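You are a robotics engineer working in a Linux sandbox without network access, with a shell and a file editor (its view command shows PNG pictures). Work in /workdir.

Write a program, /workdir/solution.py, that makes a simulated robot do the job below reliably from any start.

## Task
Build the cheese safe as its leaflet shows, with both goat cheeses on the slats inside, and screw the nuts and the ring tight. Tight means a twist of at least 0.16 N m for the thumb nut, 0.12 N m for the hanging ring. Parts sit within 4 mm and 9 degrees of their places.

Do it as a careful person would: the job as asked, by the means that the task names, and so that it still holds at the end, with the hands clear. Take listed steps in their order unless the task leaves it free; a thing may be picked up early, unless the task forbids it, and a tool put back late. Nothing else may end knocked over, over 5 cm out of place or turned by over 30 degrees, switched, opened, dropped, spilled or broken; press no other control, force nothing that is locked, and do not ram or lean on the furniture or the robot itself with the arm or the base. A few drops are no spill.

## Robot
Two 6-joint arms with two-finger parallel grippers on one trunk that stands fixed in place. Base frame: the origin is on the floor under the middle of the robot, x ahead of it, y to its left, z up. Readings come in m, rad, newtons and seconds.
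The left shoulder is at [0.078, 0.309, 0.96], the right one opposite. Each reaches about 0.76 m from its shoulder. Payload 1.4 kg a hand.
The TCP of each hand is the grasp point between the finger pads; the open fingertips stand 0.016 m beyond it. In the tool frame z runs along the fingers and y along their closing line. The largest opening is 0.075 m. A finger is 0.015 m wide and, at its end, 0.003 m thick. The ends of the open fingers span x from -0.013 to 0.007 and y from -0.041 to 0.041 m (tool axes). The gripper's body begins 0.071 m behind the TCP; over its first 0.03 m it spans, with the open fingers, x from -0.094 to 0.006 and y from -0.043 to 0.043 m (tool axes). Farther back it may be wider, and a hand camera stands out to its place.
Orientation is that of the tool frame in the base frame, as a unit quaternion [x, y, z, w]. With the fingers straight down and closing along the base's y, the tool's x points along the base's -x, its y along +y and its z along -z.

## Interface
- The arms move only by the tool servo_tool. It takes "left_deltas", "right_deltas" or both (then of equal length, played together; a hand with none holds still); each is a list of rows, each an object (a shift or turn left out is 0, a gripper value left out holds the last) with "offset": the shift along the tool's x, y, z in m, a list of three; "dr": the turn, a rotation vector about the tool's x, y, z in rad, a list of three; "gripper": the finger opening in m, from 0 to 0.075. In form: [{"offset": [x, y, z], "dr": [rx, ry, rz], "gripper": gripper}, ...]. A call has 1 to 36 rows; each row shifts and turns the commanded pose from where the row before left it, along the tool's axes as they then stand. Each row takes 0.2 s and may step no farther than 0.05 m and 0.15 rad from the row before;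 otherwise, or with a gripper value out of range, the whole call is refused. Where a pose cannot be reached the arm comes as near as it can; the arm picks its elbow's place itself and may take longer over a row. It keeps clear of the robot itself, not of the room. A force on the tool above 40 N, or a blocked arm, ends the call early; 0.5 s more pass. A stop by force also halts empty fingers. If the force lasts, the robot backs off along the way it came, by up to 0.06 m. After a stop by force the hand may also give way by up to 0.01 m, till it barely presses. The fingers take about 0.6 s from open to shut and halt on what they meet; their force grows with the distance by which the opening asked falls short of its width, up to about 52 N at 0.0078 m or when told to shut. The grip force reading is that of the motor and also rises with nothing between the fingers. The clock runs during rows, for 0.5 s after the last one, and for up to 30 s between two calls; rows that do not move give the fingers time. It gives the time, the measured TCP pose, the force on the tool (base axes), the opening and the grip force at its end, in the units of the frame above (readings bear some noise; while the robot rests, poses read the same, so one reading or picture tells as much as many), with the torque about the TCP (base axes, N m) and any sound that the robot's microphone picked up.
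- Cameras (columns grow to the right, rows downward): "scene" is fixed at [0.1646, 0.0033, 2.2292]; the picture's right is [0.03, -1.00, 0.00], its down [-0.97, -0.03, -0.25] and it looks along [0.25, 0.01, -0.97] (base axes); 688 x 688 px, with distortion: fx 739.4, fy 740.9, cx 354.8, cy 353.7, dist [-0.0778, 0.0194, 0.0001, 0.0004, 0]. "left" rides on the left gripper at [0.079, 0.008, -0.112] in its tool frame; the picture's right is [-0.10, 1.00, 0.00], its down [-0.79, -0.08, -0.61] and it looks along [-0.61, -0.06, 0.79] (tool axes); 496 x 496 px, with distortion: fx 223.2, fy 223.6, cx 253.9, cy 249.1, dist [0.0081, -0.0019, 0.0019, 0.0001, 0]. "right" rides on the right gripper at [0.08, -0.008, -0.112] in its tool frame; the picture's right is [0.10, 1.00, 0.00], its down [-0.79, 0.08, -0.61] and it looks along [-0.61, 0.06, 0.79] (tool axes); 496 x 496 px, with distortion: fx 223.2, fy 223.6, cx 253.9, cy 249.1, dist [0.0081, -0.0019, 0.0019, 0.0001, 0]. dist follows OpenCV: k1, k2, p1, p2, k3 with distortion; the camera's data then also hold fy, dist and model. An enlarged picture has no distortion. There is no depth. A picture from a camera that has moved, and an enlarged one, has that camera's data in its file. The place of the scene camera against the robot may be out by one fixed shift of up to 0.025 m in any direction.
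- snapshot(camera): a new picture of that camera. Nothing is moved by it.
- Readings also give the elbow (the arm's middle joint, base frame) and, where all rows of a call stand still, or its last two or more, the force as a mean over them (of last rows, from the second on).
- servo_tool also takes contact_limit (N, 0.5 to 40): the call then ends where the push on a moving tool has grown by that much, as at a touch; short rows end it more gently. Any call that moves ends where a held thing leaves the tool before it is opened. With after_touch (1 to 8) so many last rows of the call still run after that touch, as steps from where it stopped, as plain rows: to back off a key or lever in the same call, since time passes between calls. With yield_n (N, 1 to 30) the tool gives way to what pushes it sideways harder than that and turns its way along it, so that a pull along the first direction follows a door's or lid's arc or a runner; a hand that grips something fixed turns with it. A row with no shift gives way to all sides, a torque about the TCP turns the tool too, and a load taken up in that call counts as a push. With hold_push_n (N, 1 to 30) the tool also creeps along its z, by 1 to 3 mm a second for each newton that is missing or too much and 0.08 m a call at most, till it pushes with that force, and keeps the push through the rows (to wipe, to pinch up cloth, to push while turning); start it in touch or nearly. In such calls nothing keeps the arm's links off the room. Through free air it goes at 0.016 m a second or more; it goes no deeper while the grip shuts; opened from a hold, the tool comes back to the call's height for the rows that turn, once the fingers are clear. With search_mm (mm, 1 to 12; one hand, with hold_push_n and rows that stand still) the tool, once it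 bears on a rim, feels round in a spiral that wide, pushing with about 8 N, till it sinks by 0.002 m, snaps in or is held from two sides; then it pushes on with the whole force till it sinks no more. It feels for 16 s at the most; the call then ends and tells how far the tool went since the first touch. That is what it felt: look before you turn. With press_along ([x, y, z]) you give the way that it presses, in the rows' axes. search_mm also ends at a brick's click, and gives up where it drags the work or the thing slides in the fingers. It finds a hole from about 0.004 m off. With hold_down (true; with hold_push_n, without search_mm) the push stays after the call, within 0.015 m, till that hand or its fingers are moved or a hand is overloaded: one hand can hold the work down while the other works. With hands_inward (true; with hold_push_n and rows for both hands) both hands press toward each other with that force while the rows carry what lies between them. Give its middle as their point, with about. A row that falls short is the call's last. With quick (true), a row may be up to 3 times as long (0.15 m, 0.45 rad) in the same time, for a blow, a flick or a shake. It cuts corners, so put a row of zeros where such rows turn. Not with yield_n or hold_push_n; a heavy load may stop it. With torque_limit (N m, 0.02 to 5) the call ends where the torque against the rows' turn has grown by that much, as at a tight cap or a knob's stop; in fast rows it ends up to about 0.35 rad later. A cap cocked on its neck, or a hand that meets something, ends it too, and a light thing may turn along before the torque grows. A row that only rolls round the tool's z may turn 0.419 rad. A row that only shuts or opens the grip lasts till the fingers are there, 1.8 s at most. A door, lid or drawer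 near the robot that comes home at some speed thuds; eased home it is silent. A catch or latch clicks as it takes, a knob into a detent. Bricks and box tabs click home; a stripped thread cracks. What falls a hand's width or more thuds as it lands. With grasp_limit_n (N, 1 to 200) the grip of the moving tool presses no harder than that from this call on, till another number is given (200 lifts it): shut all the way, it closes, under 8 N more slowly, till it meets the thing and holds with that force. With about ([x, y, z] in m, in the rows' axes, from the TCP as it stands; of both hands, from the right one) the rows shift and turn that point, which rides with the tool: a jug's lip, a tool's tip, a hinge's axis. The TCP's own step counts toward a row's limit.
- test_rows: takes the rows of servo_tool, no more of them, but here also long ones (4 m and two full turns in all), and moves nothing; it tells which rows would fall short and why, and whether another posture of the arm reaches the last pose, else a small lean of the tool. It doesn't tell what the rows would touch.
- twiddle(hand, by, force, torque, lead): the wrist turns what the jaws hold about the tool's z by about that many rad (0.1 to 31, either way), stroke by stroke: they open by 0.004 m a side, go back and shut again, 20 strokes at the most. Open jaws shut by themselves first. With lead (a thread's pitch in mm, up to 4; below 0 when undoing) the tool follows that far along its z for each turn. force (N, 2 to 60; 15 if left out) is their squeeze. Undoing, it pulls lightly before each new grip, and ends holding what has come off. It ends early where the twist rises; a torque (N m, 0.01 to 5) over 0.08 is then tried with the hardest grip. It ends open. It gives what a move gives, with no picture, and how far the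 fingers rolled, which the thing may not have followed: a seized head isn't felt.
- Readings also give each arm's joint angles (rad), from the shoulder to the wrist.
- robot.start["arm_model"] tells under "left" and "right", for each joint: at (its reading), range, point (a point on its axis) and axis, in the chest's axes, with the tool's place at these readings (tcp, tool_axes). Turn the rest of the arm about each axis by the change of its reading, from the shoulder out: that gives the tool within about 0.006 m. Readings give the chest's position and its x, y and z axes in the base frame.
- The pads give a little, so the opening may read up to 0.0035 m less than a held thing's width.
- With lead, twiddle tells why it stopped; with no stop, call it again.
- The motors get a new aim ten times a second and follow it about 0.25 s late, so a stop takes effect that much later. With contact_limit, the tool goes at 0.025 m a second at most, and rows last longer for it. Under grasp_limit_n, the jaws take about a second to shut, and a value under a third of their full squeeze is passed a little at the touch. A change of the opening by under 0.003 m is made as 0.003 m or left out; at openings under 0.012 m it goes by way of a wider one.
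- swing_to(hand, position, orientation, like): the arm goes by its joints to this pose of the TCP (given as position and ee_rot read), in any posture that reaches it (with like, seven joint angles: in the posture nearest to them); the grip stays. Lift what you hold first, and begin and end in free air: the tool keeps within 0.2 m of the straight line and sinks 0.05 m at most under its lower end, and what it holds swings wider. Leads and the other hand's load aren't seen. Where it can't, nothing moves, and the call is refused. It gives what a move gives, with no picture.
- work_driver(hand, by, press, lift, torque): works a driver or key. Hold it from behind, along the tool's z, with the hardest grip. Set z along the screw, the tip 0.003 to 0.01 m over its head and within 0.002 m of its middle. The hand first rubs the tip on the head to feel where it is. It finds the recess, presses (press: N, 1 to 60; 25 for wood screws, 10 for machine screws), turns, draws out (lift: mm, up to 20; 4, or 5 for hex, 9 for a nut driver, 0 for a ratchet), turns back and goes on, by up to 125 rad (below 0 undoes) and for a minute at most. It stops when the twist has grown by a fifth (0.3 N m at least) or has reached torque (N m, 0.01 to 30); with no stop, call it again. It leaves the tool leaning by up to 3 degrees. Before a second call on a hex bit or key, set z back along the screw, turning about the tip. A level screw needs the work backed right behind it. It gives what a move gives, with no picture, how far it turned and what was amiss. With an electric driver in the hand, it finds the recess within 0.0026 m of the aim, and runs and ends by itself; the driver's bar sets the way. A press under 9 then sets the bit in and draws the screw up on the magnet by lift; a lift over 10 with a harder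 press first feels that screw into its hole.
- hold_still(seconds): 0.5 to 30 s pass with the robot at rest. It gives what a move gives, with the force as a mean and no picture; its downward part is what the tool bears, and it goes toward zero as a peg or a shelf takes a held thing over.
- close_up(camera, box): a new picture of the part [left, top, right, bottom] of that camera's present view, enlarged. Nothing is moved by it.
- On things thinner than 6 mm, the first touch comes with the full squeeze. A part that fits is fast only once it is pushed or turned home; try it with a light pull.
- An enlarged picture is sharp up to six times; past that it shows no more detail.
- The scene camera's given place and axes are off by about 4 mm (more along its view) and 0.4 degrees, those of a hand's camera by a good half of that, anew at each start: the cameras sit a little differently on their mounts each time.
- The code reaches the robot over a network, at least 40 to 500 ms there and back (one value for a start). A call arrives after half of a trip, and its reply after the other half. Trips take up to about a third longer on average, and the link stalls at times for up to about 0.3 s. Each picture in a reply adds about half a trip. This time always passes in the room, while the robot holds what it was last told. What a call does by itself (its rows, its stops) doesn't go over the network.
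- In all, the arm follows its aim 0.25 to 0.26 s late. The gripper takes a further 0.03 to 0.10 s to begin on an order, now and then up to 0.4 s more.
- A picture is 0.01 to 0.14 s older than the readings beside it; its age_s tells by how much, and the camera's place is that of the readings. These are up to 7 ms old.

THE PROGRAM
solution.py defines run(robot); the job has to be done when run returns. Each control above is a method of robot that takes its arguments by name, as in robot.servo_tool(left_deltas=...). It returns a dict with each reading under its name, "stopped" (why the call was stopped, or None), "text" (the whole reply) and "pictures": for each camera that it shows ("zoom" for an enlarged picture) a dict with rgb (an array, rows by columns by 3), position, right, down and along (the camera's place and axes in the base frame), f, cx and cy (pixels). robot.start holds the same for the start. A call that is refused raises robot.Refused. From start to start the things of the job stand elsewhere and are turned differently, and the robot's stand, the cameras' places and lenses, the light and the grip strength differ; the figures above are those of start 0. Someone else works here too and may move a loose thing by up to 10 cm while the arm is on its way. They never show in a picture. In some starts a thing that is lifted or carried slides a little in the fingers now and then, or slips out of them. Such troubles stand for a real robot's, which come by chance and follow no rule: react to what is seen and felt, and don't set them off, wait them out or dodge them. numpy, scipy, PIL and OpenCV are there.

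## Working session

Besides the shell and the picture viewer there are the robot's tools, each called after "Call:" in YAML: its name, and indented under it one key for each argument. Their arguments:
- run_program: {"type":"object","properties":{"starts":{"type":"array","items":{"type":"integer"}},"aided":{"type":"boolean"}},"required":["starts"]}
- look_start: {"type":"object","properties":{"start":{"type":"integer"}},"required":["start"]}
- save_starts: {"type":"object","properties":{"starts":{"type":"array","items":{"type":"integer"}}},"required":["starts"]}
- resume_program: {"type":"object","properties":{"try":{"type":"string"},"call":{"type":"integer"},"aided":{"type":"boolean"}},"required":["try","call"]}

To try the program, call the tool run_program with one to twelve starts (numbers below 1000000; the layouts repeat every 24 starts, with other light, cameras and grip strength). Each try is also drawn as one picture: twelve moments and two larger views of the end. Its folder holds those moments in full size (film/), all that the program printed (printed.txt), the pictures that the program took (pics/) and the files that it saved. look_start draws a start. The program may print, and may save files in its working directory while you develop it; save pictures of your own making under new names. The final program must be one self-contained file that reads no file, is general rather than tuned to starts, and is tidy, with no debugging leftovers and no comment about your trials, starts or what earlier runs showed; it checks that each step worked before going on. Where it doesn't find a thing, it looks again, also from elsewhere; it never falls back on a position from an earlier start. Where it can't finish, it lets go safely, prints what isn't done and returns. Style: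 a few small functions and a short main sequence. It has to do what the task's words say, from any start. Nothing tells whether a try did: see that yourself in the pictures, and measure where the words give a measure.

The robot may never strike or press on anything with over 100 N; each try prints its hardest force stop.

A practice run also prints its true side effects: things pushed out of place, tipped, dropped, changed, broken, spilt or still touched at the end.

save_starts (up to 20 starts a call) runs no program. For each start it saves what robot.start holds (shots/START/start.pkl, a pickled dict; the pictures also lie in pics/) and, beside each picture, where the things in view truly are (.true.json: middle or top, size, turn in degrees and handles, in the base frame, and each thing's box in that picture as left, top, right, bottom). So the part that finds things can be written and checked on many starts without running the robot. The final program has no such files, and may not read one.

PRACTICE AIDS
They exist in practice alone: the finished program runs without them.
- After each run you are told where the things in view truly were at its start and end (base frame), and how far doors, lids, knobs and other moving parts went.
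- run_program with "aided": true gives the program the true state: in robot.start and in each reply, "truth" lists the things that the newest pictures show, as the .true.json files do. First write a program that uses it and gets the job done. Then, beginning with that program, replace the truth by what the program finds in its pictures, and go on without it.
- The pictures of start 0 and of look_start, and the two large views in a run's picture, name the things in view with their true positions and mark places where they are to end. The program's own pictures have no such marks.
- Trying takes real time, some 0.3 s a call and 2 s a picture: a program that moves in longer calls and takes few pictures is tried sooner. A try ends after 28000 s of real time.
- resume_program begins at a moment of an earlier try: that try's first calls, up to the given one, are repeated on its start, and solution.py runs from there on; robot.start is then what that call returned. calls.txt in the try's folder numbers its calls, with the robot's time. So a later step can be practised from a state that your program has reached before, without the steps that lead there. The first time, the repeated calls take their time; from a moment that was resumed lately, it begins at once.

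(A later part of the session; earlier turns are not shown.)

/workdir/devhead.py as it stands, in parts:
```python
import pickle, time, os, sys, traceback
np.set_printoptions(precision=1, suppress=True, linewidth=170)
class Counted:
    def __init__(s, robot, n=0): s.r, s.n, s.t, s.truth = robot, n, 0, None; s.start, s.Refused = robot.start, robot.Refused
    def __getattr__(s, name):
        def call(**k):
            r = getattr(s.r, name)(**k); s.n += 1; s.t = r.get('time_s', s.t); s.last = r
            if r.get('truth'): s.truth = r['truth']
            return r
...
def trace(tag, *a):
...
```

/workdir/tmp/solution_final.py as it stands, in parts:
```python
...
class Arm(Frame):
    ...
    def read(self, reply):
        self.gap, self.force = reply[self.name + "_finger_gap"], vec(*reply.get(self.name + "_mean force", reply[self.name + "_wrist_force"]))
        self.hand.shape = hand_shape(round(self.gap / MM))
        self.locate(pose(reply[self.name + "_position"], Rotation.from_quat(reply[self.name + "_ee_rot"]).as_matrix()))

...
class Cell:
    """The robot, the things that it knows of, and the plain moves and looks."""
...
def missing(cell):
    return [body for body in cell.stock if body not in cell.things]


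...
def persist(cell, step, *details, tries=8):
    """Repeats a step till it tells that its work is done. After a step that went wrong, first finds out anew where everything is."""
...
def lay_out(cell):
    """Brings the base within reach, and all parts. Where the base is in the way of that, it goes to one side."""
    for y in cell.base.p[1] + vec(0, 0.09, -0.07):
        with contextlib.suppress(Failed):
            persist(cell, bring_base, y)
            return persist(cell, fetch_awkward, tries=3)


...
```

```bash
cd /workdir; sed -n 60,200p devhead.py | grep -n "resum\|def dev_\|start" | cut -c1-220; cat > tmp/tail217.py <<'E'


import time


class Enough(BaseException):
    pass


class Limited:
    def __init__(s, robot):
        s.r, s.n, s.t0, s.start, s.Refused = robot, 0, time.time(), robot.start, robot.Refused

    def __getattr__(s, name):
        def call(**k):
            s.n += 1
            if s.n > 230 or time.time() - s.t0 > 480:
                raise Enough()
            return getattr(s.r, name)(**k)
        return call


def run(robot):
    cell = Cell(Limited(robot))
    try:
        persist(cell, first_survey, tries=3)
        print("survey: calls", cell.robot.n, "edge", round(cell.edge, 3), "missing", [b.kind for b in missing(cell)])
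        for b in cell.things:
            print(b.kind, np.round(b.p, 3))
        lay_out(cell)
        print("laid out", cell.robot.n)
        persist(cell, build)
    except Enough:
        print("cut short on purpose at call", cell.robot.n, "edge", round(cell.edge, 3), "missing", [b.kind for b in missing(cell)],
              "seated", [b.kind for b in cell.things if b.seat is not None])
E
cat tmp/solution_final.py tmp/tail217.py > solution.py; python3 -m py_compile solution.py && echo built
```

```text
7:        if not a[0].startswith('Failed'): DEV.log.write(traceback.format_exc())
built
```

Call:
resume_program:
  try: "039_start217"
  call: 0

```text
refused: call: 1 to 1694 in that try
```

```bash
cd /workdir; cp solution.py tmp/solution_short217.py; cp tmp/solution_final.py solution.py; tail -12 solution.py
```

```text
def run(robot):
    cell = Cell(robot)
    try:
        persist(cell, first_survey, tries=3)
        lay_out(cell)
        persist(cell, build)
        print("The cheese safe is built.")
    except Failed as trouble:
        print(f"Giving up: {trouble}. Not done: {', '.join(undone(cell))}.")
    stand_clear(cell)
```

```bash
cd /workdir; grep -n "robot.start\|def read\|def note\|def update\|\.read(\|def take" src/*.py | cut -c1-200; grep -n "def send" -A22 src/h_cell.py; grep -ln "load_state" *.py; grep -n "load_state" -B6 -A6 m2.py 2>/dev/null | head -40
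```

```text
src/c_vision.py:78:        picture = robot.start["pictures"][name]
src/c_vision.py:274:def read_grooves(belief, view, post, bodies):
src/d_arm.py:64:        self.read(robot.start)
src/d_arm.py:90:    def read(self, reply):
src/h_cell.py:67:                arm.read(reply)
src/i_survey.py:126:def take_stock(cell):
src/j_carry.py:51:def take(cell, leg):
src/j_carry.py:231:def note_seated(cell, part):
src/l_screw.py:104:def note_turned(cell, arm, part, angle):
60:    def send(self, rows, **options):
61-        """Plays rows, given by arm, and tells why they were stopped. An arm may fall a little short of their end, but no more."""
62-        count = max(map(len, rows.values()))
63-        for first in range(0, count, 36):
64-            deltas = {arm.name + "_deltas": (own + [{}] * (count - len(own)))[first:first + 36] for arm, own in rows.items()}
65-            reply = self.robot.servo_tool(**deltas, **options)
66-            for arm in self.arms:
67-                arm.read(reply)
68-            trace("sent", rows, reply)
69-            if cut := reply["stopped"] or "out of reach" in reply["text"]:
70-                break
71-        lags = {arm: difference(arm.aim, arm.reading) for arm in rows}
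72-        for arm, lag in lags.items():
73-            arm.aim = arm.reading if cut else nudged(arm.aim, 0.3 * np.clip(lag, -spread(2, 0.5), spread(2, 0.5)))
74-            if arm.held:
75-                self.belief.loosen(arm.held, spread(0.3, 0.3))
76-        if cut and not reply["stopped"] and any((np.abs(lag) > spread(12, 6)).any() for lag in lags.values()):
77-            raise Failed("an arm does not get where it should")
78-        return reply["stopped"]
79-
80-    def move(self, arm, postures, speed=1.0, gap=None):
81-        if leeway(np.array(postures)).min() < -0.08:
82-            raise Failed(f"the {arm.name} arm does not reach that far")
devhead.py
m3.py
rv.py
xlib.py
```

```bash
cd /workdir; python3 - <<'E'
s=open('tmp/tail217.py').read()
s=s.replace("    cell = Cell(Limited(robot))\n","""    import pickle
    limited = Limited(robot)
    limited.start = pickle.load(open("/workdir/shots/217/start.pkl", "rb"))
    cell = Cell(limited)
    for arm in cell.arms:
        arm.read(robot.start)
        arm.aim = arm.reading
""")
open('tmp/tail217.py','w').write(s)
E
cat tmp/solution_final.py tmp/tail217.py > solution.py; python3 -m py_compile solution.py && echo built
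```

```text
built
```

Call:
resume_program:
  try: "039_start217"
  call: 1

```text
start 217: the program ran to its end; ended at 457 s after 230 calls; force stops 0; side effects: none; picture: runs/041_start217/film.png
truly, at the start (base frame, m): grooved post middle [0.619, -0.576, 0.79], turned -76.0 degrees; gauze panel middle [0.47, -0.395, 0.793], turned 0.0 degrees; oak slat middle [0.254, 0.173, 0.746], turned -97.0 degrees; grooved post middle [0.308, -0.425, 0.79], turned 13.0 degrees; gauze panel middle [0.47, -0.445, 0.793], turned 0.0 degrees; oak slat middle [0.352, 0.253, 0.746], turned 19.0 degrees; grooved post middle [0.199, -0.325, 0.79], turned -126.0 degrees; gauze panel middle [0.47, -0.495, 0.793], turned 0.0 degrees; oak slat middle [0.224, -0.034, 0.746], turned 174.0 degrees; grooved post middle [0.298, -0.529, 0.79], turned 117.0 degrees; gauze panel middle [0.47, -0.545, 0.793], turned 0.0 degrees; oak slat middle [0.243, -0.193, 0.746], turned 32.0 degrees; small goat cheese middle [0.329, 0.043, 0.757], turned 123.0 degrees; small goat cheese middle [0.312, -0.058, 0.757], turned -89.0 degrees; cheese safe roof middle [0.519, 0.107, 0.758], turned -91.0 degrees; thumb nut middle [0.241, -0.51, 0.747], turned 179.0 degrees
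truly, at the end (base frame, m): grooved post middle [0.619, -0.576, 0.79], turned -76.0 degrees; gauze panel middle [0.47, -0.395, 0.793], turned 0.0 degrees; oak slat middle [0.42, -0.249, 0.772], turned 90.0 degrees; grooved post middle [0.308, -0.425, 0.79], turned 13.0 degrees; gauze panel middle [0.47, -0.445, 0.793], turned 0.0 degrees; oak slat middle [0.421, -0.184, 0.772], turned 90.0 degrees; grooved post middle [0.199, -0.325, 0.79], turned -126.0 degrees; gauze panel middle [0.47, -0.495, 0.793], turned 0.0 degrees; oak slat middle [0.42, -0.15, 0.772], turned -90.0 degrees; grooved post middle [0.498, -0.278, 0.81], turned 90.0 degrees; gauze panel middle [0.47, -0.545, 0.793], turned 0.0 degrees; oak slat middle [0.419, -0.217, 0.772], turned 90.0 degrees; small goat cheese middle [0.42, -0.166, 0.795], turned 75.0 degrees; small goat cheese middle [0.419, -0.234, 0.795], turned -88.0 degrees; cheese safe roof middle [0.519, 0.107, 0.758], turned -91.0 degrees; thumb nut middle [0.241, -0.51, 0.747], turned 179.0 degrees
survey: calls 47 edge 0.172 missing []
roof [0.52  0.107 0.74 ]
base [ 0.421 -0.201  0.74 ]
rack [ 0.472 -0.472  0.74 ]
leaflet [ 0.742 -0.109  0.735]
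post [ 0.199 -0.328  0.74 ]
post [ 0.621 -0.578  0.74 ]
post [ 0.309 -0.427  0.74 ]
cheese [0.329 0.042 0.74 ]
cheese [ 0.313 -0.059  0.74 ]
slat [0.254 0.172 0.74 ]
slat [0.352 0.253 0.74 ]
slat [ 0.244 -0.194  0.74 ]
slat [ 0.224 -0.035  0.74 ]
nut [ 0.32  -0.338  0.74 ]
nut [ 0.402 -0.052  0.74 ]
nut [ 0.242 -0.513  0.74 ]
ring [ 0.607 -0.354  0.755]
post [ 0.3   -0.533  0.74 ]
nut [ 0.318 -0.599  0.74 ]
panel [ 0.472 -0.397  0.744]
panel [ 0.472 -0.447  0.744]
panel [ 0.472 -0.497  0.744]
panel [ 0.472 -0.547  0.744]
laid out 47
cut short on purpose at call 231 edge 0.172 missing [] seated ['cheese', 'cheese', 'slat', 'slat', 'slat', 'slat', 'post']
```

```bash
cd /workdir; cp solution.py tmp/solution_short217.py; cp tmp/solution_final.py solution.py; tail -12 solution.py
```

```text
def run(robot):
    cell = Cell(robot)
    try:
        persist(cell, first_survey, tries=3)
        lay_out(cell)
        persist(cell, build)
        print("The cheese safe is built.")
    except Failed as trouble:
        print(f"Giving up: {trouble}. Not done: {', '.join(undone(cell))}.")
    stand_clear(cell)
```

```bash
cd /workdir; cmp solution.py tmp/solution_final.py && echo "solution.py is the final build"; grep -c "Limited\|pickle\|trace(" solution.py; ls runs | tail -3
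```

```text
solution.py is the final build
0
039_start237
039_start238
041_start217
```

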